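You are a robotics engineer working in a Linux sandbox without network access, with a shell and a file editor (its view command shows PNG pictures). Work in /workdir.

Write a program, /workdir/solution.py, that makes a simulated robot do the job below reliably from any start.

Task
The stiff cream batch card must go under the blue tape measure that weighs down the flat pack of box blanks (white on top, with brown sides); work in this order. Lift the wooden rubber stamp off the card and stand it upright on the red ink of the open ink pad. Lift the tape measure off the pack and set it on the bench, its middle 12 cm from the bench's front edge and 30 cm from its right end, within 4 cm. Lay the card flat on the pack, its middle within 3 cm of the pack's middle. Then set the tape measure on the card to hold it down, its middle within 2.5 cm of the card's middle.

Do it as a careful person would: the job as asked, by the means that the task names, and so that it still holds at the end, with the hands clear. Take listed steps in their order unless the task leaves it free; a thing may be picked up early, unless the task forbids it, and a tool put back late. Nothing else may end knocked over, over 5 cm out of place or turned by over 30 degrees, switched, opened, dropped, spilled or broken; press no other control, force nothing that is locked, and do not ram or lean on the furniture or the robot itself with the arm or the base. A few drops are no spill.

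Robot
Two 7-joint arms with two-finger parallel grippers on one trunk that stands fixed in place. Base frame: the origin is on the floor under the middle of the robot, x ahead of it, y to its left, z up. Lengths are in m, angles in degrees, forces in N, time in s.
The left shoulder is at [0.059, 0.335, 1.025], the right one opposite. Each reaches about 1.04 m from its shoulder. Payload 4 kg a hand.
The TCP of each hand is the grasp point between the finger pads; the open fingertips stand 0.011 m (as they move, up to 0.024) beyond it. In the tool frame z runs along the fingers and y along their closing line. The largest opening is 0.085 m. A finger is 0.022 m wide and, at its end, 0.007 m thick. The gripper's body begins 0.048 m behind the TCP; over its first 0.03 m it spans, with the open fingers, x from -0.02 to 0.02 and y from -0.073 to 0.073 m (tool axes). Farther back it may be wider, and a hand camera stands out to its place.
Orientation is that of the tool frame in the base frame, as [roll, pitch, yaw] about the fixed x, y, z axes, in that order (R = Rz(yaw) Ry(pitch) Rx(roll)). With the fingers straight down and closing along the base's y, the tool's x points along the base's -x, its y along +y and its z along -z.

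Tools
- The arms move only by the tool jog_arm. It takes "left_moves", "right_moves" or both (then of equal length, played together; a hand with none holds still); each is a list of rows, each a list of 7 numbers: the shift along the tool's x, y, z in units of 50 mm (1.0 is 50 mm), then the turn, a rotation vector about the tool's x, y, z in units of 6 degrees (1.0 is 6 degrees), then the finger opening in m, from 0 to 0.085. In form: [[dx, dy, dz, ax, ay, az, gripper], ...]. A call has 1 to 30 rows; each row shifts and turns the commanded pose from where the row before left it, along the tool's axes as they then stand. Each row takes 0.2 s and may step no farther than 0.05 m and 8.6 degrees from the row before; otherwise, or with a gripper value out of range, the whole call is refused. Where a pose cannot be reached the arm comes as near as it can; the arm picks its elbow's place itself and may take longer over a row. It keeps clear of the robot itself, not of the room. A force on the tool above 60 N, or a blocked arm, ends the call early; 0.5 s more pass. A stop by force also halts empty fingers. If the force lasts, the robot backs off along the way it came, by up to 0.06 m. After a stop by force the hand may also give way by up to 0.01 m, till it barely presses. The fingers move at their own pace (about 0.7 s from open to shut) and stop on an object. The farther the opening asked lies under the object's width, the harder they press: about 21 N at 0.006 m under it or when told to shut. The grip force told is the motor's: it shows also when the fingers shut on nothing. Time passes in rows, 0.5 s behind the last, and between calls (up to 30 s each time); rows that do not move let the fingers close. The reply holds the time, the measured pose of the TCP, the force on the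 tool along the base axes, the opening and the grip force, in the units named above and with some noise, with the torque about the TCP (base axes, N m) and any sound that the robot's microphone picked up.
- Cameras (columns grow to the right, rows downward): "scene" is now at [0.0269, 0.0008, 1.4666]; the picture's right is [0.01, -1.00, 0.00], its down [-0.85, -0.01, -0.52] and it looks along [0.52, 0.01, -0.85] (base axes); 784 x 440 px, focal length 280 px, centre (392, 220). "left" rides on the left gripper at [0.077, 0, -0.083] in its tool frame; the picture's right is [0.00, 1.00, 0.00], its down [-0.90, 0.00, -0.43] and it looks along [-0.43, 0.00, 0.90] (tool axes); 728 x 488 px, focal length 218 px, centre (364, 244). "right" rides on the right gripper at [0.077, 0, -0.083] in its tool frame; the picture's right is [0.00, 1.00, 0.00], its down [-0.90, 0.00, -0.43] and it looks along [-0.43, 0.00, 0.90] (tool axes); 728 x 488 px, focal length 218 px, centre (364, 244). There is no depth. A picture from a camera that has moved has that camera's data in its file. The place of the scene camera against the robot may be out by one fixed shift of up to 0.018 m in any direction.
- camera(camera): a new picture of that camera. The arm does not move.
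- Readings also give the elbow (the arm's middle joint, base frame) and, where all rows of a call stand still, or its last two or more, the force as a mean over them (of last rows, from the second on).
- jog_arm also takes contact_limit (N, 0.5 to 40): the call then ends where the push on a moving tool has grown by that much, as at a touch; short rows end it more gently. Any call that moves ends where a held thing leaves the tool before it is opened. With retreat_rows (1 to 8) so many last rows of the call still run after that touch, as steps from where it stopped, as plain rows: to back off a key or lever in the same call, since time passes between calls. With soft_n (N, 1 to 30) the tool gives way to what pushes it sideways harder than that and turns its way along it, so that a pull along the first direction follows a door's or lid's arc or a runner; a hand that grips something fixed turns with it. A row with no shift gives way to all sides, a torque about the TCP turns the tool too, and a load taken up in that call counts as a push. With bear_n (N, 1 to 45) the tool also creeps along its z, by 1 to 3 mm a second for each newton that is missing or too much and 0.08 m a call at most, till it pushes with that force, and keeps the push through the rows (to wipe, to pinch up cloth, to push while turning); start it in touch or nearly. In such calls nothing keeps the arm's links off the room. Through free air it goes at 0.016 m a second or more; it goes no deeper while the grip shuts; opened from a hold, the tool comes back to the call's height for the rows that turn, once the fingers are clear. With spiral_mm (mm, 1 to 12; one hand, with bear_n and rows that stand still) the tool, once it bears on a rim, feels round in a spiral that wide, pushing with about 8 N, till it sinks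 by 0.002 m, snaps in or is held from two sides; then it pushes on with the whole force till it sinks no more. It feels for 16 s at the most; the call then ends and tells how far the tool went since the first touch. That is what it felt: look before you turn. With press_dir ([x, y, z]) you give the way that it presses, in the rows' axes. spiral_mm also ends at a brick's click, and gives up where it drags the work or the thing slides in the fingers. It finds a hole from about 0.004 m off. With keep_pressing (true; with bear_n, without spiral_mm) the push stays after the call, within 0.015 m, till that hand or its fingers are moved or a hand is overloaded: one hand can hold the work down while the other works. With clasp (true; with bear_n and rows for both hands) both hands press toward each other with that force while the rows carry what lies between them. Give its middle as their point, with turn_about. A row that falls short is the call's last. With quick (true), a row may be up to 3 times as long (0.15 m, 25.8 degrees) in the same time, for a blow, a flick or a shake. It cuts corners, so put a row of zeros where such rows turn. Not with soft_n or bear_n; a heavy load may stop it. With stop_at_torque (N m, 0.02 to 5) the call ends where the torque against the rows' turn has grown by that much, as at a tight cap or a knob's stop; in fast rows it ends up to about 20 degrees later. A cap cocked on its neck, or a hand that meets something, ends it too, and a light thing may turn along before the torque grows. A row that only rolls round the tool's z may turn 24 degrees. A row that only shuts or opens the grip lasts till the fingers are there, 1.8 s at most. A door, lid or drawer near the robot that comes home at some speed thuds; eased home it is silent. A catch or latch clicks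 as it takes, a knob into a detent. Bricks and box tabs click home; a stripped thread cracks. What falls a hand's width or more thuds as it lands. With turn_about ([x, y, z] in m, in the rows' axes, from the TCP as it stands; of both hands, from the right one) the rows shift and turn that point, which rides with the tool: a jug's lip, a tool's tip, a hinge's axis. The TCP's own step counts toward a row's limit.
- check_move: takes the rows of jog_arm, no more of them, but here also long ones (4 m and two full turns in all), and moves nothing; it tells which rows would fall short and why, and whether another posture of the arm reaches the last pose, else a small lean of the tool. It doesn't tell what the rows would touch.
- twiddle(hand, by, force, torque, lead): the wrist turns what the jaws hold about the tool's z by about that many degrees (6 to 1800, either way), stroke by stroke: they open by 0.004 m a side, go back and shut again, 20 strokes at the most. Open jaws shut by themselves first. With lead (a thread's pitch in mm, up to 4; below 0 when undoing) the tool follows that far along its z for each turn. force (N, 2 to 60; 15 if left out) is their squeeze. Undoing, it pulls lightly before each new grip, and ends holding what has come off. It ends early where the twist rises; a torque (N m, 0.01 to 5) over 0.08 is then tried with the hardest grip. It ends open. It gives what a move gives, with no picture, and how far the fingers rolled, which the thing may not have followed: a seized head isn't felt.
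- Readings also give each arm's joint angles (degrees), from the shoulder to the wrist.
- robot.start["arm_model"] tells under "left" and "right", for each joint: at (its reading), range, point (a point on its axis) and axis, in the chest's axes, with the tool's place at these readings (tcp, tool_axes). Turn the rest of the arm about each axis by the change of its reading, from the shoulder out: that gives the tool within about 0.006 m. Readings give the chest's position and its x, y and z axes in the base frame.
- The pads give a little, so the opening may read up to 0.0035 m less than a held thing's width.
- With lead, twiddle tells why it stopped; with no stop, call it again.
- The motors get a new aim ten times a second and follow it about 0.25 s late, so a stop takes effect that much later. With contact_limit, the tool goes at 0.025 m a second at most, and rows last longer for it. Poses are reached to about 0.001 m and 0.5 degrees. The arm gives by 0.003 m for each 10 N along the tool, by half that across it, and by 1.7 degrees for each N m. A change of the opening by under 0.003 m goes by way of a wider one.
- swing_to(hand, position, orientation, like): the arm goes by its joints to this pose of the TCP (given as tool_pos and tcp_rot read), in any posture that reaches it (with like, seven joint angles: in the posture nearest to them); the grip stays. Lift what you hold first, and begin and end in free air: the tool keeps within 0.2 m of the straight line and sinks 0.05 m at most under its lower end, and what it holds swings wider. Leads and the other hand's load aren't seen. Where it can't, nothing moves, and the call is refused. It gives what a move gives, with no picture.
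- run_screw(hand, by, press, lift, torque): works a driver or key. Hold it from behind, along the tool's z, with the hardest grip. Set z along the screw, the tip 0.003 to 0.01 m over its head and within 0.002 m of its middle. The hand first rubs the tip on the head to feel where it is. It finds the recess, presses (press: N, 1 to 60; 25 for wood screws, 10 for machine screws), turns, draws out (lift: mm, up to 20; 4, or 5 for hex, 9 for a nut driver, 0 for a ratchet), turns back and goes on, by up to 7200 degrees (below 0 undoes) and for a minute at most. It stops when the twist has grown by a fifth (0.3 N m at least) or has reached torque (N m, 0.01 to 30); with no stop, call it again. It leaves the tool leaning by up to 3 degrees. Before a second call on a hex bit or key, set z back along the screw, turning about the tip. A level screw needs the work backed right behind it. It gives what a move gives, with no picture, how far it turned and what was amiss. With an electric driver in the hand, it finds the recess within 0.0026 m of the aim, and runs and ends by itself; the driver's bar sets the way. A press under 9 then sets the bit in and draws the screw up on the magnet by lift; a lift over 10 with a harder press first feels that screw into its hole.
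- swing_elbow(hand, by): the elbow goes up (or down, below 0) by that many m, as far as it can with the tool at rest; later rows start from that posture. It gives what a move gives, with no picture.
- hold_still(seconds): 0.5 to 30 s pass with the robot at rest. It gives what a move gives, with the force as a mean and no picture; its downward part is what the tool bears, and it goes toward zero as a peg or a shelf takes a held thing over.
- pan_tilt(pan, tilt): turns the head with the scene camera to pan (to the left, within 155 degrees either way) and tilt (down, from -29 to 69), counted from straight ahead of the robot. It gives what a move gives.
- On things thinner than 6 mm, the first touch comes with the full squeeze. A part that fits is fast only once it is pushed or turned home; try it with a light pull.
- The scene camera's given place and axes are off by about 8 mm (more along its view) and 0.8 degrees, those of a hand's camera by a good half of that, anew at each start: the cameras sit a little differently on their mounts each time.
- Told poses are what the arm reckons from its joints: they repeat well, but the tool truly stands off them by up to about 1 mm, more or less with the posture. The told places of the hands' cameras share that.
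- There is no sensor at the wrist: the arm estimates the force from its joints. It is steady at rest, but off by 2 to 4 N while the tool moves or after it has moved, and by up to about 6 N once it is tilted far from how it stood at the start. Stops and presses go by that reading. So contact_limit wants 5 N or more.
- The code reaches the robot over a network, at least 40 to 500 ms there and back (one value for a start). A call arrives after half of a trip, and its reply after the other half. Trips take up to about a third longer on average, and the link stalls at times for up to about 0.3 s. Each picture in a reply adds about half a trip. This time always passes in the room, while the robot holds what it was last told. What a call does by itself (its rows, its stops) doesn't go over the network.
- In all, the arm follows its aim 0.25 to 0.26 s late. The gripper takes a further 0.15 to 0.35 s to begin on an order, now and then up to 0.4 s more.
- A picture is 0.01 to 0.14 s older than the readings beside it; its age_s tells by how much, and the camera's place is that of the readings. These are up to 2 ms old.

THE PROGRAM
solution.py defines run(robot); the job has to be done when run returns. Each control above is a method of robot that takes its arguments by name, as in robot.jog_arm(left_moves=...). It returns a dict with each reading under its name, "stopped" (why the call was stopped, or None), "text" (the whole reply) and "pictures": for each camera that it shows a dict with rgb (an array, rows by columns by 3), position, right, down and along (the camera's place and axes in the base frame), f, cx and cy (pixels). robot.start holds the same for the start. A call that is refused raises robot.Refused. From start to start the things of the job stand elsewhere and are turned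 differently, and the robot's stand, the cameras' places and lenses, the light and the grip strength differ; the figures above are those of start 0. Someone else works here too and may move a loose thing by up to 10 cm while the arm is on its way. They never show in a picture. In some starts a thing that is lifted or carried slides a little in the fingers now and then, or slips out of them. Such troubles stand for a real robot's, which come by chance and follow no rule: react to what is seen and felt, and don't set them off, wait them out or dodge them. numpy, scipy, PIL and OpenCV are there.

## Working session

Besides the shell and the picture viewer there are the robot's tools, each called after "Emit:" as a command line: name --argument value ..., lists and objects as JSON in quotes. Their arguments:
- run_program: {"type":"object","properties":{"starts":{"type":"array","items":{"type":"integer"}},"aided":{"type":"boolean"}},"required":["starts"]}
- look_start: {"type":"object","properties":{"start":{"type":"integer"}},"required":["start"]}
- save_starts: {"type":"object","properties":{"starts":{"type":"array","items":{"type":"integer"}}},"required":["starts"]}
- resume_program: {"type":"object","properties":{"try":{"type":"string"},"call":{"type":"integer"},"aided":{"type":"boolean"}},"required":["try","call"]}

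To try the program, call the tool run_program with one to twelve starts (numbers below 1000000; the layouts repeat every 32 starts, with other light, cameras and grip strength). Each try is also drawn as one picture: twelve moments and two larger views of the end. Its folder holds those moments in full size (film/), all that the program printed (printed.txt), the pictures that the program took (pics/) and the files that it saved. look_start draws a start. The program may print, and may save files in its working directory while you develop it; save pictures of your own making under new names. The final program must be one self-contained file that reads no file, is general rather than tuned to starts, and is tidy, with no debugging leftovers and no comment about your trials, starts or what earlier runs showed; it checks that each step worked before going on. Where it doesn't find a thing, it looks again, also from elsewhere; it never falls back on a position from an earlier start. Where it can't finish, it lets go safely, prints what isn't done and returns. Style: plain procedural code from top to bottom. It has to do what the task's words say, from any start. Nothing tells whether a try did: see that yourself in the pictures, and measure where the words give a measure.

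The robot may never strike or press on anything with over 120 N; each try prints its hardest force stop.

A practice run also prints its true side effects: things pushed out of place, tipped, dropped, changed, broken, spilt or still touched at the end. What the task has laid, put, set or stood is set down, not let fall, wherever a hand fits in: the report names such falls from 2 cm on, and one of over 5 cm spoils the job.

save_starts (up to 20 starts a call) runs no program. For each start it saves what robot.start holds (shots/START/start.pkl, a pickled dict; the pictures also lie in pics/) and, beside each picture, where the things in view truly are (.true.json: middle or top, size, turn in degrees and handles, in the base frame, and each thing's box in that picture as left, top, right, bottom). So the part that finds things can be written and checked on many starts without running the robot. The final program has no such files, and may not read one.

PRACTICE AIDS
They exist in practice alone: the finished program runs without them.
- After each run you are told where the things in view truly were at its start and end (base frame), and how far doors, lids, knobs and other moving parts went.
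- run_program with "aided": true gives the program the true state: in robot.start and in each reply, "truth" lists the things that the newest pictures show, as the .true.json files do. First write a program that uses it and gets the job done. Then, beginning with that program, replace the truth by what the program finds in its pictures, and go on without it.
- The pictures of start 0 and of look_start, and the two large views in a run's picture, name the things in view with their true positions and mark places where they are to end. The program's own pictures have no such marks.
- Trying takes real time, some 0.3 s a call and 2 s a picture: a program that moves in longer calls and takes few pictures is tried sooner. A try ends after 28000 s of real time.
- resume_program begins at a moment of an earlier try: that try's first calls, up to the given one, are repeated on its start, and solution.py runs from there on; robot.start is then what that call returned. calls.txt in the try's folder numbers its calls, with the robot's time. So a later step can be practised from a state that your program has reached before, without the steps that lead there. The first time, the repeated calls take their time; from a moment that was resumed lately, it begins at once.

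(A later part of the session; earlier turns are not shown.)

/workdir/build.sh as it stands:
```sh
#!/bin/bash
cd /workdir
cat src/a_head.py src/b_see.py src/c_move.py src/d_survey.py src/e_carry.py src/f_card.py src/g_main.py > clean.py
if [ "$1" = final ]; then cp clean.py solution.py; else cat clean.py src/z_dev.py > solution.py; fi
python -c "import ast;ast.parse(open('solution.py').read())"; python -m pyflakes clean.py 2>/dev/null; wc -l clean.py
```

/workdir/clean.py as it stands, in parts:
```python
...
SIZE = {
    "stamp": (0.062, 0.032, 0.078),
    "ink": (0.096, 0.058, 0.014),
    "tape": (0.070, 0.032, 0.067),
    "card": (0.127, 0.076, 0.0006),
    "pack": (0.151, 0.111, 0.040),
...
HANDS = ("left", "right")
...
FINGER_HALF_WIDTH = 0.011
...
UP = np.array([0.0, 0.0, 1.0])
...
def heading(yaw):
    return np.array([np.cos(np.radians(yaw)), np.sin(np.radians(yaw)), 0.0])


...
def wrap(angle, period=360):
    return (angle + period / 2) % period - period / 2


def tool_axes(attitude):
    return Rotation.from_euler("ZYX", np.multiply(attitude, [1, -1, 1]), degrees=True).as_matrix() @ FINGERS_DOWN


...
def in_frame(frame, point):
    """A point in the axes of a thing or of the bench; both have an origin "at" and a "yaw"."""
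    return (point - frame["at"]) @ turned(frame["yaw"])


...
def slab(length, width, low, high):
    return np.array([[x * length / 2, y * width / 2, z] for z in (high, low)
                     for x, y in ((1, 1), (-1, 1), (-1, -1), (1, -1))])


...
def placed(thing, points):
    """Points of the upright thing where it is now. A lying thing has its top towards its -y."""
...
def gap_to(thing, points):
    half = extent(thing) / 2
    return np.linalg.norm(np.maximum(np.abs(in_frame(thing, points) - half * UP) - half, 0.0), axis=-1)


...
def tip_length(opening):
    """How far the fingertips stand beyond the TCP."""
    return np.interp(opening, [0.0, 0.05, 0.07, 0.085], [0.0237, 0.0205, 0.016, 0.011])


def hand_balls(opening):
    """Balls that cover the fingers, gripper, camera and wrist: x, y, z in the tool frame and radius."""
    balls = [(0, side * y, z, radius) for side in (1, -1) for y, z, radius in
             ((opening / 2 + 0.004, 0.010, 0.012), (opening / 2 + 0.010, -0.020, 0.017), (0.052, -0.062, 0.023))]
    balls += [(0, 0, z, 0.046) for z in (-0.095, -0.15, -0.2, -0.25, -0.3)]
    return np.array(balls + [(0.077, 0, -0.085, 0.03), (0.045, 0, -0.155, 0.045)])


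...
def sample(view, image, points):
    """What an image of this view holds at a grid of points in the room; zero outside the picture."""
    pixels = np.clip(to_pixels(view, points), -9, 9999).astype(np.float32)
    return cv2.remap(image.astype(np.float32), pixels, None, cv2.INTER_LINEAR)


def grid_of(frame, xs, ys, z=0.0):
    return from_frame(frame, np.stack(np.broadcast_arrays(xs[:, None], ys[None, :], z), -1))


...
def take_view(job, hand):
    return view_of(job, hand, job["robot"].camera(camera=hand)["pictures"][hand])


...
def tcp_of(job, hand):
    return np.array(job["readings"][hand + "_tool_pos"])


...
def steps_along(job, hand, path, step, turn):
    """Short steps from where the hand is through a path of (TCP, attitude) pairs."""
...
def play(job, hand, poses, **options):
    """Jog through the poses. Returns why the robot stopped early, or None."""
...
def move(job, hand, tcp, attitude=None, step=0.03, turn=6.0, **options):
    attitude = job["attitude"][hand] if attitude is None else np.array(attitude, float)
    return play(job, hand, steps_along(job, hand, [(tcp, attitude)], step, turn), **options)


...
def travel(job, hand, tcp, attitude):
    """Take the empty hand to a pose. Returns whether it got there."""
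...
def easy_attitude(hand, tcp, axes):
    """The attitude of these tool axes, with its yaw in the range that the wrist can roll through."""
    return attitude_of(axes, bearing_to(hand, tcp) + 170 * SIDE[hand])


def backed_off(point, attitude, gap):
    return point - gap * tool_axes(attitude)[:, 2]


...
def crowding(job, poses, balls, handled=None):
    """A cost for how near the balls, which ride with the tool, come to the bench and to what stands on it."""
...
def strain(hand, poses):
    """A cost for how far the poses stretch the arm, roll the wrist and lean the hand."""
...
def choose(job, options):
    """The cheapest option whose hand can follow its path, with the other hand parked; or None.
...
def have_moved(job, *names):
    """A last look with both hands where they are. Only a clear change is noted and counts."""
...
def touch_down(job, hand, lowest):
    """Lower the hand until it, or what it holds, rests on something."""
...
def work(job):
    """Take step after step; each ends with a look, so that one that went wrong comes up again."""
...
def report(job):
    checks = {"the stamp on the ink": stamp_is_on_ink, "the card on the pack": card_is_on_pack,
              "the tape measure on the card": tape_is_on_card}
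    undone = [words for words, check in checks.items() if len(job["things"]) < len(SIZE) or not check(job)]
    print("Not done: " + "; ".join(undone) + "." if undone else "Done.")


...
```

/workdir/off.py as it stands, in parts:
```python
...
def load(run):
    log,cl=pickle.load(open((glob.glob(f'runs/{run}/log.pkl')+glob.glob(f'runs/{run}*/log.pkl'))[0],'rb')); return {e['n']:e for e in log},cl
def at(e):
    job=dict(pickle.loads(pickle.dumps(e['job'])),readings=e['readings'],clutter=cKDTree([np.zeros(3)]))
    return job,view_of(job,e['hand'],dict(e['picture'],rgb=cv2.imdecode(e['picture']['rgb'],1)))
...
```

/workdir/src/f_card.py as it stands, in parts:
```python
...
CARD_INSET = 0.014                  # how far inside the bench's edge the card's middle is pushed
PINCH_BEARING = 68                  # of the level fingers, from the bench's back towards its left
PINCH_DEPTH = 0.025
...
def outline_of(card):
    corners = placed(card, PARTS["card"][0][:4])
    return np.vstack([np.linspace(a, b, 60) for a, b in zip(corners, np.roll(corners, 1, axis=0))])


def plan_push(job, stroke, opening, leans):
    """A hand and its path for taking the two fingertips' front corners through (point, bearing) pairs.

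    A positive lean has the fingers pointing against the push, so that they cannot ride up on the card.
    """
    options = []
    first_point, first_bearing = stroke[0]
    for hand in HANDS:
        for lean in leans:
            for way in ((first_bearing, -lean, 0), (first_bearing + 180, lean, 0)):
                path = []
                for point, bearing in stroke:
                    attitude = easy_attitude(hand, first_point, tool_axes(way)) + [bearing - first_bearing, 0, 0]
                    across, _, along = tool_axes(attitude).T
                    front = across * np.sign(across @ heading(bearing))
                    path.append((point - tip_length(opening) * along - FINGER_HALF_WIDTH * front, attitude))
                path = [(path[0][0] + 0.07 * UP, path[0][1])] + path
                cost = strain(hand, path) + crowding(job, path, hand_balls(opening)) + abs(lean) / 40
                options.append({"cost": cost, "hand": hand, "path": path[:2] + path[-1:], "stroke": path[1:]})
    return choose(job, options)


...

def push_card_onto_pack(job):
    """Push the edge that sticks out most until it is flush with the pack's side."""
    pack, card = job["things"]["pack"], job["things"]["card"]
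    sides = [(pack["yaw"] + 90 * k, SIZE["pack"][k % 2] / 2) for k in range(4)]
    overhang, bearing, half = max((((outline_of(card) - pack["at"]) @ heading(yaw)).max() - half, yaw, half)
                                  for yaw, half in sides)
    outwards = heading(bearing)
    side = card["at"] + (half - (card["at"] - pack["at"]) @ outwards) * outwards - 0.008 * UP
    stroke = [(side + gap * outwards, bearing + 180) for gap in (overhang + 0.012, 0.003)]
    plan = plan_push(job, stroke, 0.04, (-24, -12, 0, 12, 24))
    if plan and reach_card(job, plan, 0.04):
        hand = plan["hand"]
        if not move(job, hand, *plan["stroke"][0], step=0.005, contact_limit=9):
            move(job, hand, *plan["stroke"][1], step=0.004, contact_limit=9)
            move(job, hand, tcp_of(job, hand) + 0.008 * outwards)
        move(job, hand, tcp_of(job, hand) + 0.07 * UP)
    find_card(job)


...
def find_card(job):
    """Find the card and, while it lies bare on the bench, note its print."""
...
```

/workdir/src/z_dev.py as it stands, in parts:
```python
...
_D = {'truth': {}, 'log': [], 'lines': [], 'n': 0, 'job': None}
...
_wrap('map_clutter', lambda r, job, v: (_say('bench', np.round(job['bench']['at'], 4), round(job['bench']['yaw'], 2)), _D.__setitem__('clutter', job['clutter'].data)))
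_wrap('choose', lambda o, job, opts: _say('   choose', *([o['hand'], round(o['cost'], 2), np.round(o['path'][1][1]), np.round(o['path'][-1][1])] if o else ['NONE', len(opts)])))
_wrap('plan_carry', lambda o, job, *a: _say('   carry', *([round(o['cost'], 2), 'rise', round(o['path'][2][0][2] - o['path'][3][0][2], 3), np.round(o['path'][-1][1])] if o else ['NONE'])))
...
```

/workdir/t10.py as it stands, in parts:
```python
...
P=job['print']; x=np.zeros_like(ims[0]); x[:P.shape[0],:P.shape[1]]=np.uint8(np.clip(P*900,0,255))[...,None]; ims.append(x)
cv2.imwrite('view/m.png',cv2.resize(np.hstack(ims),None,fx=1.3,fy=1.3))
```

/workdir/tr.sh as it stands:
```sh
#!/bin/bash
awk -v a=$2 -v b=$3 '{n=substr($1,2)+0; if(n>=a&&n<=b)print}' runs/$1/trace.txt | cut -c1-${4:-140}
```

View /workdir/runs/019_start64/film.png

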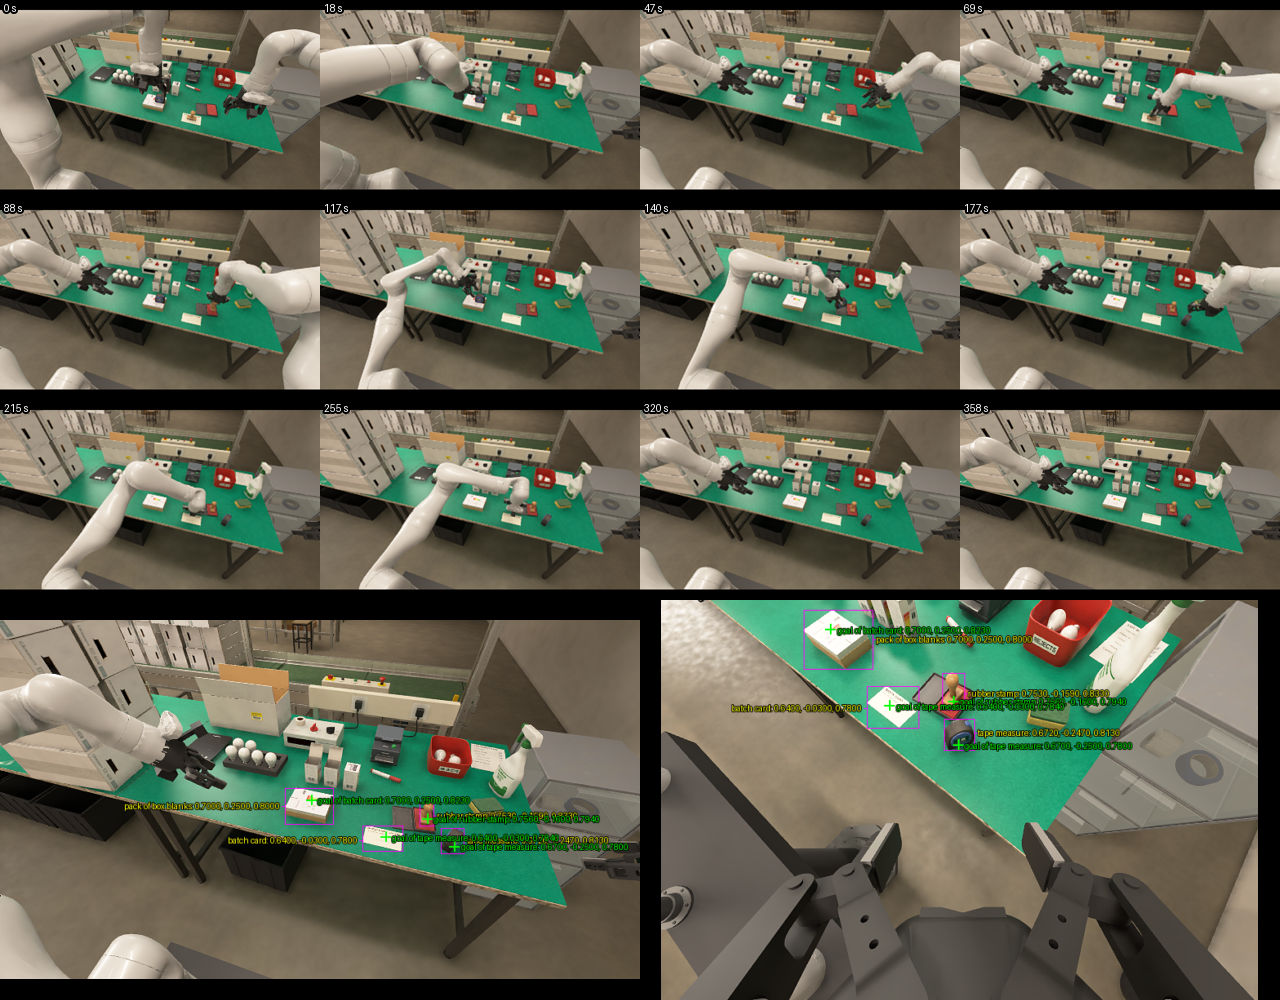

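```bash
cd /workdir && ./tr.sh 019_start64 100 202; ./tr.sh 019_start63 100 125
```

```text
[103 177s]    truth tape m [ 0.672 -0.247  0.813] yaw -30.0 d [  2  -1 -91] tilt 1
[103 177s]    sight tape right [ 0.671 -0.246  0.78 ] 149 L=0.81 err [-1  1] -1
[105 180s]    sight card right [ 0.639 -0.029  0.78 ] 90 L=0.96 err [-1  1] -0
[105 180s] STEP push_card_to_edge
[106 180s]    choose right 4.17 [-180.  -32.    0.] [-180.  -32.    0.]
[109 184s]    sight card 2 [ 0.64  -0.031  0.78 ] 90 L=0.97 err [ 0 -1] -0
[112 188s]    sight card 2 [ 0.64  -0.031  0.78 ] 90 L=0.92 err [ 0 -1] 0
[114 194s]    touch [ 0.6902 -0.0288  0.808 ] [-1.3, 0.9, -0.6] 0.0704
[117 198s]    sight card right [ 0.64  -0.029  0.78 ] 90 L=0.96 err [0 1] 0
[117 198s] STEP push_card_to_edge
[119 202s]    choose left 4.23 [180. -32.   0.] [180. -32.   0.]
[122 207s]    sight card 2 [ 0.64  -0.031  0.78 ] 90 L=0.96 err [ 0 -1] -0
[125 211s]    sight card 2 [ 0.639 -0.03   0.78 ] 90 L=0.90 err [-1  0] 0
[127 216s]    touch [ 0.6915 -0.0283  0.8075] [-1.4, 0.0, 2.6] 0.0704
[132 227s]    sight card right [ 0.639 -0.029  0.78 ] 90 L=0.96 err [-1  1] 0
[132 227s] STEP push_card_to_edge
[133 227s]    choose right 4.92 [-180.  -16.    0.] [-180.  -16.    0.]
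[136 231s]    sight card 2 [ 0.64  -0.031  0.78 ] 90 L=0.95 err [ 0 -1] -0
[139 235s]    sight card 2 [ 0.64  -0.031  0.78 ] 90 L=0.95 err [ 0 -1] 0
[141 240s]    touch [ 0.6961 -0.0287  0.8072] [-0.2, 0.5, 0.2] 0.0704
[144 244s]    sight card right [ 0.639 -0.029  0.78 ] 90 L=0.97 err [-1  1] 0
[144 244s] STEP push_card_to_edge
[146 248s]    choose left 5.03 [ 0. 32. -0.] [-0. 32. -0.]
[149 255s]    sight card 2 [ 0.64 -0.03  0.78] 90 L=0.96 err [0 0] -0
[152 259s]    sight card 2 [ 0.639 -0.031  0.78 ] 90 L=0.97 err [-1 -1] 0
[154 264s]    touch [ 0.6896 -0.0297  0.8073] [-2.0, -0.4, 2.4] 0.0704
[159 276s]    sight card right [ 0.639 -0.029  0.78 ] 90 L=0.97 err [-1  1] 0
[159 276s] STEP push_card_to_edge
[160 276s]    choose right 4.19 [-180.  -32.    0.] [-180.  -32.    0.]
[163 280s]    sight card 2 [ 0.64  -0.031  0.78 ] 90 L=0.97 err [ 0 -1] -0
[166 284s]    sight card 2 [ 0.64  -0.031  0.78 ] 90 L=0.91 err [ 0 -1] 0
[168 289s]    touch [ 0.6896 -0.0304  0.8071] [-2.0, 1.6, -0.2] 0.0704
[171 293s]    sight card right [ 0.639 -0.029  0.78 ] 90 L=0.96 err [-1  1] 0
[171 293s] STEP push_card_to_edge
[173 297s]    choose left 4.21 [180. -32.   0.] [180. -32.   0.]
[176 303s]    sight card 2 [ 0.64 -0.03  0.78] 89 L=0.94 err [0 0] -1
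[179 307s]    sight card 2 [ 0.639 -0.03   0.78 ] 90 L=0.90 err [-1  0] 0
[181 312s]    touch [ 0.6903 -0.0296  0.8068] [-0.2, -0.8, 2.4] 0.0704
[186 323s]    sight card right [ 0.639 -0.029  0.78 ] 90 L=0.96 err [-1  1] 0
[186 323s] STEP push_card_to_edge
[188 327s]    choose left 5.22 [180. -16.   0.] [180. -16.   0.]
[191 333s]    sight card 2 [ 0.641 -0.03   0.78 ] 90 L=0.93 err [1 0] -0
[194 338s]    sight card 2 [ 0.64 -0.03  0.78] 90 L=0.96 err [0 0] 0
[196 343s]    touch [ 0.6963 -0.0298  0.8063] [-1.2, 0.1, 2.6] 0.0704
[201 354s]    sight card right [ 0.639 -0.029  0.78 ] 90 L=0.97 err [-1  1] 0
[202 358s] END cpu 12
[101 142s]    sight card right [ 0.641 -0.03   0.781] 90 L=1.00 err [1 0] 0
[101 142s] STEP push_card_to_edge
[102 142s]    choose right 1.87 [-180.  -16.    0.] [-179.  -16.    0.]
[105 144s]    sight card 2 [ 0.642 -0.032  0.781] 90 L=0.95 err [ 2 -2] 0
[107 148s]    truth batch  [ 0.589 -0.062  0.78 ] yaw -94.0 d [-51 -32   0] tilt 0
[108 148s]    sight card 2 [ 0.593 -0.064  0.781] 87 L=0.99 err [ 4 -2] 1
[110 151s]    sight card right [ 0.591 -0.062  0.781] 86 L=0.98 err [2 0] 0
[110 151s] STEP push_card_to_edge
[111 151s]    choose right 1.73 [-184.   -8.    0.] [-179.   -8.    0.]
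[114 154s]    sight card 2 [ 0.591 -0.064  0.781] 86 L=0.96 err [ 2 -2] 0
[117 157s]    sight card 2 [ 0.592 -0.064  0.781] 86 L=0.92 err [ 3 -2] 0
[119 162s]    touch [ 0.6491 -0.0653  0.7973] [0.3, -1.2, 1.5] 0.0703
[125 170s]    truth batch  [ 0.564 -0.063  0.78 ] yaw -89.0 d [-25  -1   0] tilt 0
[125 170s]    sight card right [ 0.565 -0.062  0.781] 91 L=0.99 err [1 1] -0
[125 170s] STEP lift_card_onto_pack
```

```bash
cd /workdir && cat resume.py; echo ------; cat x1.py; echo ------; cat x2.py; echo -----; cat off.py; ls runs | head -30
```

```text
import sys,pickle,base64,zlib,subprocess,numpy as np
run,call=sys.argv[1],int(sys.argv[2])
subprocess.run(['./build.sh'])
log,clutter=pickle.load(open(f'runs/{run}/log.pkl','rb'))
e=next(e for e in log if e['n']>=call)
st=dict(e['job'],clutter=np.float16(clutter))
b=base64.b64encode(zlib.compress(pickle.dumps(st))).decode()
body=open(sys.argv[3]).read() if len(sys.argv)>3 else 'def experiment(job):\n    work(job); report(job)\n'
open('solution.py','a').write(f'''
import base64, zlib
{body}
def _run(robot):
    st = pickle.loads(zlib.decompress(base64.b64decode({b!r})))
    job = dict(st, tried=[], robot=robot, readings=robot.start, clutter=cKDTree(np.float64(st["clutter"])))
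    job["attitude"] = {{h: easy_attitude(h, *tool_pose(robot.start, h)) for h in HANDS}}
    job["opening"] = {{h: round(robot.start[h + "_gripper_width"], 3) for h in HANDS}}
    _D['job'] = job; _D['n'] = {call}
    experiment(job)
''')
------
def tr(job, hand, what):
    take_view(job, hand); t=_D['truth']['batch card']
    print(what, np.round(tcp_of(job,hand),4), np.round(job['attitude'][hand],1), job['readings'][hand+'_force'], 'card', t['centre'], t['yaw'])
    return np.array(t['centre']), t['yaw']
def experiment(job):
    hand='right'; c,yaw=tr(job,hand,'start')
    for lean,opening,bear,pre in ((32,0.07,8,0),(32,0.07,0,0.003),(32,0.05,8,0),(12,0.07,4,0),(12,0.07,8,0)):
        b=180+wrap(yaw-90,180); c[2]=0.78
        stroke=[(c-(0.038+d)*heading(b),b) for d in (0.008,-0.014)]
        plan=plan_push(job,stroke,opening,(lean,)); hand=plan['hand']; job['opening'][hand]=opening
        travel(job,hand,*plan['path'][0])
        (start,att),(end,_)=plan['stroke']
        move(job, hand, start + 0.006 * UP, step=0.01); touch_down(job, hand, start[2] - 0.01)
        h=tcp_of(job,hand)[2]; print(lean,opening,bear,pre,'touch',round(h-start[2],4), 'aim x',round(c[0]-0.014,3))
        if bear: move(job,hand,np.array([*end[:2],h]),step=0.004,bear_n=bear,press_dir=(-UP @ tool_axes(att)).tolist())
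        else:
            move(job,hand,np.array([*start[:2],h-pre])); print('   pre',job['readings'][hand+'_force'])
            move(job,hand,np.array([*end[:2],tcp_of(job,hand)[2]]),step=0.004)
        tr(job,hand,'   end'); move(job,hand,tcp_of(job,hand)+0.05*UP); c,yaw=tr(job,hand,'   up')
------
def experiment(job):
    pack = job["things"]["pack"]; at = pack["at"] + 0.04 * UP + [0, -0.04, 0]
    job["things"]["card"]["at"] = at
    for hand in HANDS:
        stand_by(job, OTHER[hand])
        for gap, lean in ((0.2, 20), (0.14, 20), (0.10, 20), (0.07, 20), (0.10, 35), (0.07, 35)):
            hover_over(job, hand, at, 0, lean, gap)
            v = take_view(job, hand); c = card_on_pack(job, v)
            print(hand, gap, lean, _D['n'], round(v['level'], 2), np.round(tcp_of(job, hand) - at, 3), round(c['likeness'], 2), _err(c), round(fit([v], pack)['likeness'], 2))
-----
import pickle,time,sys,glob
import clean
from clean import *
np.set_printoptions(precision=3,suppress=True,linewidth=200)
N={'card':'batch card','pack':'pack of box blanks','ink':'pad','stamp':'rubber stamp','tape':'tape measure'}
def load(run):
    log,cl=pickle.load(open((glob.glob(f'runs/{run}/log.pkl')+glob.glob(f'runs/{run}*/log.pkl'))[0],'rb')); return {e['n']:e for e in log},cl
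def at(e):
    job=dict(pickle.loads(pickle.dumps(e['job'])),readings=e['readings'],clutter=cKDTree([np.zeros(3)]))
    return job,view_of(job,e['hand'],dict(e['picture'],rgb=cv2.imdecode(e['picture']['rgb'],1)))
def err(t,e):
    if not t: return 'NONE'
    tr=e['truth'].get(N[t['name']]); n=t['name']
    s=f"{n} {t['likeness']:.2f}{'L' if t['lying'] else ''} "
    return s+(f"{np.round((t['at']-tr.get('centre',tr.get('top')))[:2]*1000).astype(int)} {wrap(t['yaw']-tr['yaw']+(90 if n=='pack' else 0),180):.0f}" if tr else str(t['at']))
def draw(v,t):
    p=cut_out(v,t['name'],parts_of(t))
    if p is None: return np.zeros((260,520,3),np.uint8)
    z=p['f']/v['f']; c=v['centre']-p['centre']/z
    rgb=cv2.warpAffine(v['rgb'],np.column_stack([np.eye(2),-c])*z,(260,260),flags=cv2.INTER_CUBIC)[:,:,::-1].copy()
    cs,_=cv2.findContours(np.uint8(silhouette(p,parts_of(t))>127),0,1)
    b=cv2.cvtColor(np.uint8(127+127*p['says']),cv2.COLOR_GRAY2BGR)
    cv2.drawContours(b,cs,-1,(255,0,255),1)
    return np.hstack([rgb,b])
003_start1
004_start1
005_start1
006_start1
007_start1
008_start13
008_start16
008_start19
008_start7
009_start7
010_start7
011_start7
012_start7
013_start1
013_start13
013_start16
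013_start19
014_start1
014_start16
014_start2
014_start3
014_start4
014_start5
015_start38
015_start40
015_start41
015_start42
015_start43
015_start44
015_start46
```

```bash
cd /workdir && cat > x3.py <<'EOF'
def tr(job, hand, what):
    take_view(job, hand); t=_D['truth']['batch card']
    print(what, np.round(tcp_of(job,hand),4), np.round(job['attitude'][hand],1), job['readings'][hand+'_force'], 'card', t['centre'], t['yaw'])
    return np.array(t['centre']), t['yaw']
def experiment(job):
    hand='right'; c,yaw=tr(job,hand,'start')
    for lean,opening,bear in ((0,0.05,8),(0,0.05,20),(20,0.05,8),(-20,0.05,8),(20,0.02,15)):
        c[2]=0.78
        att=np.array([-180.,-lean,0]); job['opening'][hand]=opening
        start=backed_off(c+[0.01,0,0.004],att,tip_length(opening))
        travel(job,hand,start+0.03*UP,att)
        move(job, hand, start + 0.006 * UP, step=0.01); touch_down(job, hand, start[2] - 0.015)
        h=tcp_of(job,hand); print(lean,opening,bear,'touch',round(h[2]-start[2],4))
        r=move(job,hand,h-[0.015,0,0],step=0.003,bear_n=bear,press_dir=(-UP @ tool_axes(att)).tolist()); print(r)
        tr(job,hand,'   end'); move(job,hand,tcp_of(job,hand)+0.05*UP); c,yaw=tr(job,hand,'   up')
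EOF
python resume.py 019_start64 105 x3.py
```

```text
1366 clean.py
```

Emit:
resume_program --try "019_start64" --call 105 --aided true

```text
start 64: the program ran to its end; ended at 249 s after 43 calls; force stops 0; side effects: none; picture: runs/020_start64/film.png
truly, at the start (base frame, m): rubber stamp middle [0.64, -0.03, 0.82], turned -90.0 degrees; pad top [0.755, -0.159, 0.794], turned 7.0 degrees; tape measure middle [0.7, 0.21, 0.853], turned -90.0 degrees; checking bench top top [0.69, 0.3, 0.78], turned -90.0 degrees; batch card middle [0.64, -0.03, 0.78], turned -90.0 degrees; pack of box blanks middle [0.7, 0.25, 0.8], turned 0.0 degrees; ink pad middle [0.751, -0.123, 0.788], turned 7.0 degrees
truly, at the end (base frame, m): rubber stamp middle [0.752, -0.158, 0.833], turned -175.0 degrees; pad top [0.755, -0.159, 0.794], turned 7.0 degrees; tape measure middle [0.672, -0.247, 0.813], turned -30.0 degrees; checking bench top top [0.69, 0.3, 0.78], turned -90.0 degrees; batch card middle [0.634, -0.029, 0.78], turned -90.0 degrees; pack of box blanks middle [0.7, 0.25, 0.8], turned 0.0 degrees; ink pad middle [0.751, -0.123, 0.788], turned 7.0 degrees; sample box flap middle [0.867, 0.13, 0.876], turned to -0.0 degrees (shut 0.0, open 150.0); sample box middle [0.87, 0.13, 0.828], turned -90.0 degrees; empty bulb box middle [0.87, 0.21, 0.828], turned -90.0 degrees; marker pen middle [0.968, 0.0, 0.789], turned -107.0 degrees; empty bulb box flap middle [0.913, 0.21, 0.901], turned to 125.0 degrees (shut 0.0, open 150.0); empty bulb box middle [0.87, 0.29, 0.828], turned -90.0 degrees; empty bulb box flap middle [0.913, 0.29, 0.901], turned to 125.0 degrees (shut 0.0, open 150.0); sponge middle [0.88, -0.38, 0.796]
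truly, parts that move: sample box flap turns from 0 (shut) to 150 (open) degrees: -0 at the start, -0 to -0 on the way, -0 at the end; empty bulb box flap turns from 0 (shut) to 150 (open) degrees: 125 at the start, 125 to 125 on the way, 125 at the end; empty bulb box flap turns from 0 (shut) to 150 (open) degrees: 125 at the start, 125 to 125 on the way, 125 at the end; empty bulb box flap turns from 0 (shut) to 150 (open) degrees: 125 at the start, 125 to 125 on the way, 125 at the end
start [ 0.5789 -0.0616  0.9691] [-152.1  -20.    -0.2] [-0.6, 1.6, -1.1] card [0.64, -0.03, 0.78] -90.0
0 0.05 8 touch -0.0029
None
   end [ 0.6398 -0.0304  0.8014] [-179.9   -0.7    0. ] [5.2, -0.1, 6.7] card [0.639, -0.03, 0.78] -90.0
   up [ 0.636  -0.0304  0.8447] [-1.799e+02 -1.000e-01  1.000e-01] [-1.3, 0.0, -1.3] card [0.639, -0.03, 0.78] -90.0
0 0.05 20 touch -0.0028
None
   end [ 0.6454 -0.0299  0.8006] [-180.4   -1.5   -0.3] [9.9, -0.5, 17.5] card [0.638, -0.03, 0.78] -90.0
   up [ 0.6369 -0.0286  0.8128] [-1.804e+02 -5.000e-01 -1.000e-01] [1.1, 1.0, 2.6] card [0.638, -0.03, 0.78] -90.0
20 0.05 8 touch 0.0006
None
   end [ 0.6322 -0.03    0.8039] [-1.798e+02 -2.090e+01 -1.000e-01] [4.4, 1.1, 7.1] card [0.637, -0.03, 0.78] -90.0
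   up [ 0.6266 -0.0305  0.845 ] [-1.797e+02 -1.980e+01  1.000e-01] [-0.5, 1.2, -1.7] card [0.636, -0.03, 0.78] -90.0
-20 0.05 8 touch 0.0007
None
   end [ 0.6107 -0.0441  0.8038] [-180.1   18.9    0. ] [4.4, -1.0, 7.1] card [0.635, -0.029, 0.78] -90.0
   up [ 0.6086 -0.0443  0.8481] [-1.80e+02  1.96e+01  1.00e-01] [-0.7, 0.1, -0.4] card [0.635, -0.029, 0.78] -90.0
20 0.02 15 touch 0.002
None
   end [ 0.6318 -0.0292  0.8067] [-180.4  -21.6   -0.6] [9.7, 0.2, 13.3] card [0.634, -0.029, 0.78] -90.0
   up [ 0.6227 -0.0297  0.842 ] [-1.802e+02 -1.990e+01 -1.000e-01] [-0.7, 0.6, -2.0] card [0.634, -0.029, 0.78] -90.0
0 steps [148 249s] END cpu 1
```

```bash
cd /workdir && cat > t18.py <<'EOF'
from off import *
ims=[]
for run in sys.argv[1:]:
    log,cl=load(run)
    n=min(log, key=lambda n: abs(n-102)); job,v=at(log[n]); card=job['things']['card']
    xs=np.arange(-0.1,0.2,0.001)[::-1]; ys=np.arange(-0.2,0.2,0.001)[::-1]
    fr=dict(at=card['at'],yaw=0.0); g=grid_of(fr,xs,ys)
    im=np.uint8(np.dstack([sample(v,v['rgb'][...,c],g) for c in (2,1,0)])).copy()
    for p in cl[cl[:,2]<job['bench']['at'][2]+0.01]:
        q=in_frame(fr,p); cv2.circle(im,(int((0.2-q[1])*1000),int((0.2-q[0])*1000)),2,(0,255,255),-1)
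    for t in job['things'].values():
        q=in_frame(fr,placed(t,slab(*SIZE[t['name']][:2],0,0)[:4])); cv2.polylines(im,[np.int32(np.c_[0.2-q[:,1],0.2-q[:,0]]*1000)],True,(255,0,255),1)
    cv2.putText(im,run,(5,290),0,0.5,(255,255,255)); ims.append(im)
while len(ims)%3: ims.append(ims[0]*0)
cv2.imwrite('view/m.png',np.vstack([np.hstack(ims[i:i+3]) for i in range(0,len(ims),3)]))
EOF
python t18.py 019_start64 019_start65 019_start67 019_start66 019_start63 019_start47
```

```text
(no output)
```

View /workdir/view/m.png

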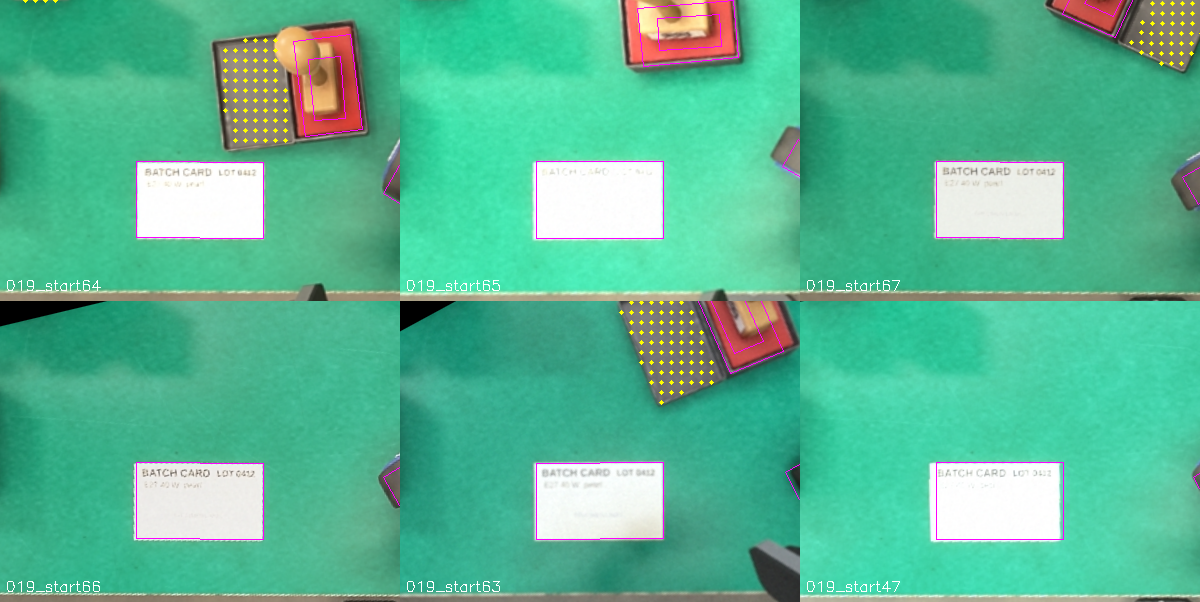

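```bash
cd /workdir && python - <<'EOF'
s = open('src/f_card.py').read()
a = s.index('def plan_push(job')
b = s.index('def push_card_onto_pack(job)')
new = '''def ways_to_push(job, stroke, opening, leans, cost=0.0):
    """The hands' paths for taking the two fingertips' front corners through (point, bearing) pairs.

    A positive lean has the fingers pointing against the push, so that they cannot ride up on the card.
    """
    first_point, first_bearing = stroke[0]
    for hand in HANDS:
        for lean in leans:
            for way in ((first_bearing, -lean, 0), (first_bearing + 180, lean, 0)):
                path = []
                for point, bearing in stroke:
                    attitude = easy_attitude(hand, first_point, tool_axes(way)) + [bearing - first_bearing, 0, 0]
                    across, _, along = tool_axes(attitude).T
                    front = across * np.sign(across @ heading(bearing))
                    path.append((point - tip_length(opening) * along - FINGER_HALF_WIDTH * front, attitude))
                path = [(path[0][0] + 0.07 * UP, path[0][1])] + path
                total = cost + strain(hand, path) + crowding(job, path, hand_balls(opening)) + abs(lean) / 40
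                yield {"cost": total, "hand": hand, "opening": opening, "path": path[:2] + path[-1:],
                       "stroke": path[1:]}


def reach_card(job, plan):
    """Bring the fingertips just over the start of the push. Returns whether the card is still where it was."""
    hand = plan["hand"]
    job["opening"][hand] = plan["opening"]
    if not travel(job, hand, *plan["path"][0]) or have_moved(job, "card"):
        return False
    move(job, hand, plan["stroke"][0][0] + 0.014 * UP, step=0.005, contact_limit=9)
    return not have_moved(job, "card")


def obstruction(job, points):
    """A cost for how near anything but the card stands to these points."""
    gaps = [gap_to(thing, points) for name, thing in job["things"].items() if name != "card"]
    return 250 * max(0.018 - np.min(gaps + [job["clutter"].query(points)[0]]), 0.0)


def course_to_edge(job):
    """Middles and bearings that take the card out over the bench's front, squaring it on the way."""
    bench, card = job["bench"], job["things"]["card"]
    skew = wrap(card["yaw"] - bench["yaw"] - 90, 180)
    bearing, middle, swung = bench["yaw"] + 180 + skew, card["at"], 0.0
    course = [(middle, bearing)]
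    while abs(swung) < 30 and (room := in_frame(bench, middle)[0] - CARD_INSET - 0.0005 * abs(swung)) > 0.0005:
        turn = np.clip(skew - swung, -3, 3)
        bearing, swung = bearing - turn, swung + turn
        middle = middle + min(room, 0.004) * heading(bearing)
        course.append((middle, bearing))
    return course


def pushes_along(job, course, behind, openings, cost):
    """The ways to push the card along a course by the edge that is so far behind its middle.

    The fingers may be shifted along that edge to come down on bare bench; the middle stays between them.
    """
    (middle, bearing), (last_middle, last_bearing) = course[0], course[-1]
    card = job["things"]["card"]
    outcome = dict(card, at=last_middle, yaw=card["yaw"] + last_bearing - bearing)
    for opening in openings:
        for shift in (0.0, opening / 4, -opening / 4):
            stroke = [(at - behind * heading(yaw) + shift * heading(yaw + 90), yaw)
                      for at, yaw in [(middle - RUN_UP * heading(bearing), bearing)] + course]
            landing = grid_of({"at": stroke[0][0], "yaw": bearing}, np.array([0, -1, -2]) * FINGER_HALF_WIDTH,
                              np.array([1, -1]) * (opening / 2 + 0.004), 0.005).reshape(-1, 3)
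            total = cost + obstruction(job, landing) + 15 * (abs(shift) + openings[0] - opening)
            for way in ways_to_push(job, stroke, opening, (8, 16, 24, 32), total):
                yield dict(way, landing=landing, outcome=outcome)


def plan_bench_push(job):
    """A push to the bench's front or, if there is no room behind the card, one to a side where there is."""
    card, (length, width, _) = job["things"]["card"], SIZE["card"]
    course = course_to_edge(job)
    options = list(pushes_along(job, course, width / 2, (0.07, 0.05, 0.03), 0.0))
    for bearing in (card["yaw"], card["yaw"] + 180):
        for far in (0.03, 0.06, 0.09):
            end = card["at"] + far * heading(bearing)
            behind = grid_of({"at": end, "yaw": course[0][1]}, np.linspace(-0.072, -0.05, 3),
                             np.linspace(-0.02, 0.02, 5), 0.005)
            cost = 2.5 + 5 * far + obstruction(job, behind) + obstruction(job, outline_of(dict(card, at=end)))
            if in_frame(job["bench"], end)[0] > 2 * CARD_INSET:
                options += pushes_along(job, [(card["at"], bearing), (end, bearing)], length / 2, (0.04,), cost)
    return choose(job, options)


def push_card_to_edge(job):
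    """One push with the fingertips pressed on the bench. Whatever they land on instead is noted."""
    plan = plan_bench_push(job)
    if plan and reach_card(job, plan):
        hand, (start, attitude) = plan["hand"], plan["stroke"][0]
        touch_down(job, hand, start[2] - 0.01)
        height = tcp_of(job, hand)[2]
        if abs(height - start[2]) < 0.006:
            path = [(np.array([*tcp[:2], height]), angles) for tcp, angles in plan["stroke"][1:]]
            pressing = {"bear_n": 8, "press_dir": (-UP @ tool_axes(attitude)).tolist()}
            play(job, hand, steps_along(job, hand, path, 0.006, 4.0), **pressing)
            move(job, hand, *path[-1], step=0.003, **pressing)         # makes up for the arm's give
            job["things"]["card"] = plan["outcome"]
            back = path[-2][0] - path[-1][0]
            move(job, hand, tcp_of(job, hand) + RUN_UP * back / np.linalg.norm(back) + 0.004 * UP)
        else:
            job["clutter"] = cKDTree(np.vstack([job["clutter"].data, plan["landing"]]))
        move(job, hand, tcp_of(job, hand) + 0.06 * UP)
    find_card(job)


'''
s = s[:a] + new + s[b:]
s = s.replace('''    stroke = [(side + gap * outwards, bearing + 180) for gap in (overhang + 0.012, 0.003)]
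    plan = plan_push(job, stroke, 0.04, (-24, -12, 0, 12, 24))
    if plan and reach_card(job, plan, 0.04):''', '''    stroke = [(side + gap * outwards, bearing + 180) for gap in (overhang + RUN_UP, 0.003)]
    plan = choose(job, ways_to_push(job, stroke, 0.04, (-24, -12, 0, 12, 24)))
    if plan and reach_card(job, plan):''')
s = s.replace('''PINCH_BEARING = 68 ''', '''RUN_UP = 0.012                      # how far from the card's edge the fingers come down
PINCH_BEARING = 68 ''')
# the bearing at the end of the stroke gives the way back
s = s.replace('''            back = path[-2][0] - path[-1][0]
            move(job, hand, tcp_of(job, hand) + RUN_UP * back / np.linalg.norm(back) + 0.004 * UP)
''', '''            move(job, hand, tcp_of(job, hand) - RUN_UP * heading(plan["bearing"]) + 0.004 * UP)
''').replace("yield dict(way, landing=landing, outcome=outcome)", "yield dict(way, landing=landing, outcome=outcome, bearing=last_bearing)")
open('src/f_card.py', 'w').write(s)
d = open('src/z_dev.py').read()
d = d.replace("np.round(o['path'][-1][1])] if o else ['NONE', len(opts)])))", "np.round(o['path'][-1][1]), o.get('opening', ''), np.round(o['path'][1][0], 3)] if o else ['NONE 0'])))")
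open('src/z_dev.py', 'w').write(d)
EOF
./build.sh
cat > t19.py <<'EOF'
from off import *
def choose_(job, options):
    o=sorted(options,key=lambda o:o['cost'])
    for x in o[:3]+[next(x for x in o if x['opening']==0.04)]: print('   ',round(x['cost'],2),x['hand'],x['opening'],np.round(x['path'][1][1]),np.round(x['landing'][:2,:2].ravel(),3),'->',np.round(x['outcome']['at'][:2],3))
clean.choose=choose_
for run in sys.argv[1:]:
    log,cl=load(run)
    n=min(log, key=lambda n: abs(n-104)); job,v=at(log[n]); job['clutter']=cKDTree(cl); c=job['things']['card']
    for d in ([(0,0),(0,-0.03),(0,-0.07),(0.06,0.06)] if '64' in run else [(0,0),(0.06,-0.05)]):
        job['things']['card']=dict(c,at=c['at']+[*d,0]); t=time.time(); print(run,d); plan_bench_push(job)
print(time.time()-t)
EOF
python t19.py 019_start64 019_start65 019_start63
```

```text
1413 clean.py
019_start64 (0, 0)
    2.44 right 0.03 [-180.  -24.    0.] [ 0.69  -0.041  0.69  -0.003] -> [ 0.564 -0.029]
    2.45 left 0.03 [180. -24.   0.] [ 0.69  -0.041  0.69  -0.003] -> [ 0.564 -0.029]
    2.52 right 0.03 [-180.  -32.    0.] [ 0.69  -0.041  0.69  -0.003] -> [ 0.564 -0.029]
    4.32 right 0.04 [-90.   8.   0.] [ 0.606 -0.105  0.654 -0.105] -> [0.64  0.001]
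019_start64 (0, -0.03)
    4.44 right 0.04 [-90.   8.   0.] [ 0.606 -0.135  0.654 -0.135] -> [0.641 0.001]
    4.6 right 0.04 [-90.   8.   0.] [ 0.606 -0.135  0.654 -0.135] -> [0.641 0.031]
    4.67 right 0.04 [-90.  16.   0.] [ 0.606 -0.135  0.654 -0.135] -> [0.641 0.001]
    4.44 right 0.04 [-90.   8.   0.] [ 0.606 -0.135  0.654 -0.135] -> [0.641 0.001]
019_start64 (0, -0.07)
    4.72 right 0.04 [-90.   8.   0.] [ 0.606 -0.175  0.654 -0.175] -> [ 0.641 -0.009]
    4.99 right 0.04 [-90.  16.   0.] [ 0.606 -0.175  0.654 -0.175] -> [ 0.641 -0.009]
    5.12 right 0.04 [-270.   -8.    0.] [ 0.606 -0.175  0.654 -0.175] -> [ 0.641 -0.009]
    4.72 right 0.04 [-90.   8.   0.] [ 0.606 -0.175  0.654 -0.175] -> [ 0.641 -0.009]
019_start64 (0.06, 0.06)
    1.93 left 0.05 [180. -24.   0.] [0.75  0.001 0.75  0.059] -> [0.564 0.031]
    2.05 left 0.05 [180. -24.   0.] [0.75  0.014 0.75  0.072] -> [0.564 0.031]
    2.08 left 0.05 [180. -32.   0.] [0.75  0.001 0.75  0.059] -> [0.564 0.031]
    8.04 left 0.04 [90.  8.  0.] [0.725 0.106 0.677 0.106] -> [0.7   0.001]
019_start65 (0, 0)
    1.51 right 0.05 [-180.   -8.    0.] [ 0.591 -0.059  0.591 -0.001] -> [ 0.463 -0.031]
    1.53 left 0.05 [180.  -8.   0.] [ 0.591 -0.059  0.591 -0.001] -> [ 0.463 -0.031]
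    1.66 right 0.03 [-180.   -8.    0.] [ 0.591 -0.049  0.591 -0.011] -> [ 0.463 -0.031]
    3.85 left 0.04 [90. -8.  0.] [ 0.517 -0.106  0.565 -0.106] -> [ 0.541 -0.   ]
019_start65 (0.06, -0.05)
    4.08 right 0.04 [-90.   8.   0.] [ 0.577 -0.156  0.625 -0.156] -> [ 0.601 -0.02 ]
    4.22 right 0.04 [-90.  16.   0.] [ 0.577 -0.156  0.625 -0.156] -> [ 0.601 -0.02 ]
    4.23 right 0.04 [-90.   8.   0.] [ 0.567 -0.156  0.615 -0.156] -> [ 0.601 -0.02 ]
    4.08 right 0.04 [-90.   8.   0.] [ 0.577 -0.156  0.625 -0.156] -> [ 0.601 -0.02 ]
019_start63 (0, 0)
    1.65 right 0.05 [-180.  -16.    0.] [ 0.692 -0.059  0.691 -0.001] -> [ 0.563 -0.031]
    1.81 right 0.03 [-180.  -16.    0.] [ 0.692 -0.049  0.691 -0.011] -> [ 0.563 -0.031]
    1.84 right 0.05 [-180.  -16.    0.] [ 0.692 -0.071  0.691 -0.013] -> [ 0.563 -0.031]
    4.08 right 0.04 [-90.   8.   0.] [ 0.618 -0.106  0.666 -0.105] -> [0.641 0.   ]
019_start63 (0.06, -0.05)
    5.14 right 0.04 [-90.   8.   0.] [ 0.668 -0.156  0.716 -0.155] -> [0.701 0.01 ]
    5.52 right 0.04 [-270.   -8.    0.] [ 0.668 -0.156  0.716 -0.155] -> [0.701 0.01 ]
    6.69 left 0.04 [ 90. -32.   0.] [ 0.668 -0.156  0.716 -0.155] -> [0.701 0.01 ]
    5.14 right 0.04 [-90.   8.   0.] [ 0.668 -0.156  0.716 -0.155] -> [0.701 0.01 ]
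0.7206876277923584
```

```bash
cd /workdir && python - <<'EOF'
s = open('src/f_card.py').read()
s = s.replace("15 * (abs(shift) + openings[0] - opening)", "15 * abs(shift) + 30 * (openings[0] - opening)")
open('src/f_card.py', 'w').write(s)
EOF
./build.sh; python t19.py 019_start65 019_start63 | head -14
cat > x4.py <<'EOF'
def experiment(job):
    global plan_bench_push
    keep = plan_bench_push
    def aside(job):
        card = job["things"]["card"]; b = -90.0
        return choose(job, pushes_along(job, [(card["at"], b), (card["at"] + 0.05 * heading(b), b)], SIZE["card"][0] / 2, (0.04,), 0))
    plan_bench_push = aside
    push_card_to_edge(job)
    plan_bench_push = keep
    work(job); report(job)
EOF
python resume.py 019_start64 105 x4.py
```

```text
1413 clean.py
019_start65 (0, 0)
    1.74 right 0.07 [-180.   -8.    0.] [ 0.591 -0.069  0.591  0.009] -> [ 0.463 -0.031]
    1.76 left 0.07 [180.  -8.   0.] [ 0.591 -0.069  0.591  0.009] -> [ 0.463 -0.031]
    1.81 right 0.05 [-180.   -8.    0.] [ 0.591 -0.059  0.591 -0.001] -> [ 0.463 -0.031]
    3.85 left 0.04 [90. -8.  0.] [ 0.517 -0.106  0.565 -0.106] -> [ 0.541 -0.   ]
019_start65 (0.06, -0.05)
    4.08 right 0.04 [-90.   8.   0.] [ 0.577 -0.156  0.625 -0.156] -> [ 0.601 -0.02 ]
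    4.22 right 0.04 [-90.  16.   0.] [ 0.577 -0.156  0.625 -0.156] -> [ 0.601 -0.02 ]
    4.23 right 0.04 [-90.   8.   0.] [ 0.567 -0.156  0.615 -0.156] -> [ 0.601 -0.02 ]
    4.08 right 0.04 [-90.   8.   0.] [ 0.577 -0.156  0.625 -0.156] -> [ 0.601 -0.02 ]
019_start63 (0, 0)
    1.87 right 0.07 [-180.  -16.    0.] [ 0.692 -0.069  0.691  0.009] -> [ 0.563 -0.031]
    1.95 right 0.05 [-180.  -16.    0.] [ 0.692 -0.059  0.691 -0.001] -> [ 0.563 -0.031]
    2.04 right 0.07 [-180.  -24.    0.] [ 0.692 -0.069  0.691  0.009] -> [ 0.563 -0.031]
1413 clean.py
```

Emit:
resume_program --try "019_start64" --call 105 --aided true

```text
start 64: the program ran to its end; ended at 453 s after 136 calls; force stops 0; side effects: none; picture: runs/021_start64/film.png
truly, at the start (base frame, m): rubber stamp middle [0.64, -0.03, 0.82], turned -90.0 degrees; pad top [0.755, -0.159, 0.794], turned 7.0 degrees; tape measure middle [0.7, 0.21, 0.853], turned -90.0 degrees; checking bench top top [0.69, 0.3, 0.78], turned -90.0 degrees; batch card middle [0.64, -0.03, 0.78], turned -90.0 degrees; pack of box blanks middle [0.7, 0.25, 0.8], turned 0.0 degrees; ink pad middle [0.751, -0.123, 0.788], turned 7.0 degrees
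truly, at the end (base frame, m): rubber stamp middle [0.752, -0.158, 0.833], turned -175.0 degrees; pad top [0.755, -0.159, 0.794], turned 7.0 degrees; tape measure middle [0.698, 0.227, 0.854], turned -31.0 degrees; checking bench top top [0.69, 0.3, 0.78], turned -90.0 degrees; batch card middle [0.697, 0.229, 0.82], turned -89.0 degrees; pack of box blanks middle [0.7, 0.25, 0.8], turned 0.0 degrees; ink pad middle [0.751, -0.123, 0.788], turned 7.0 degrees; sponge middle [0.88, -0.38, 0.796]; sample box flap middle [0.867, 0.13, 0.876], turned to -0.0 degrees (shut 0.0, open 150.0); marker pen middle [0.968, 0.0, 0.789], turned -107.0 degrees; sample box middle [0.87, 0.13, 0.828], turned -90.0 degrees; spray bottle middle [1.02, -0.45, 0.915], turned -160.0 degrees
truly, parts that move: sample box flap turns from 0 (shut) to 150 (open) degrees: -0 at the start, -0 to -0 on the way, -0 at the end; empty bulb box flap turns from 0 (shut) to 150 (open) degrees: 125 at the start, 125 to 125 on the way, 125 at the end; empty bulb box flap turns from 0 (shut) to 150 (open) degrees: 125 at the start, 125 to 125 on the way, 125 at the end; empty bulb box flap turns from 0 (shut) to 150 (open) degrees: 125 at the start, 125 to 125 on the way, 125 at the end; voltage dial turns from 0 (shut) to 120 (open) degrees: 60 at the start, 60 to 60 on the way, 60 at the end
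Done.
6 steps [241 453s] END cpu 26
```

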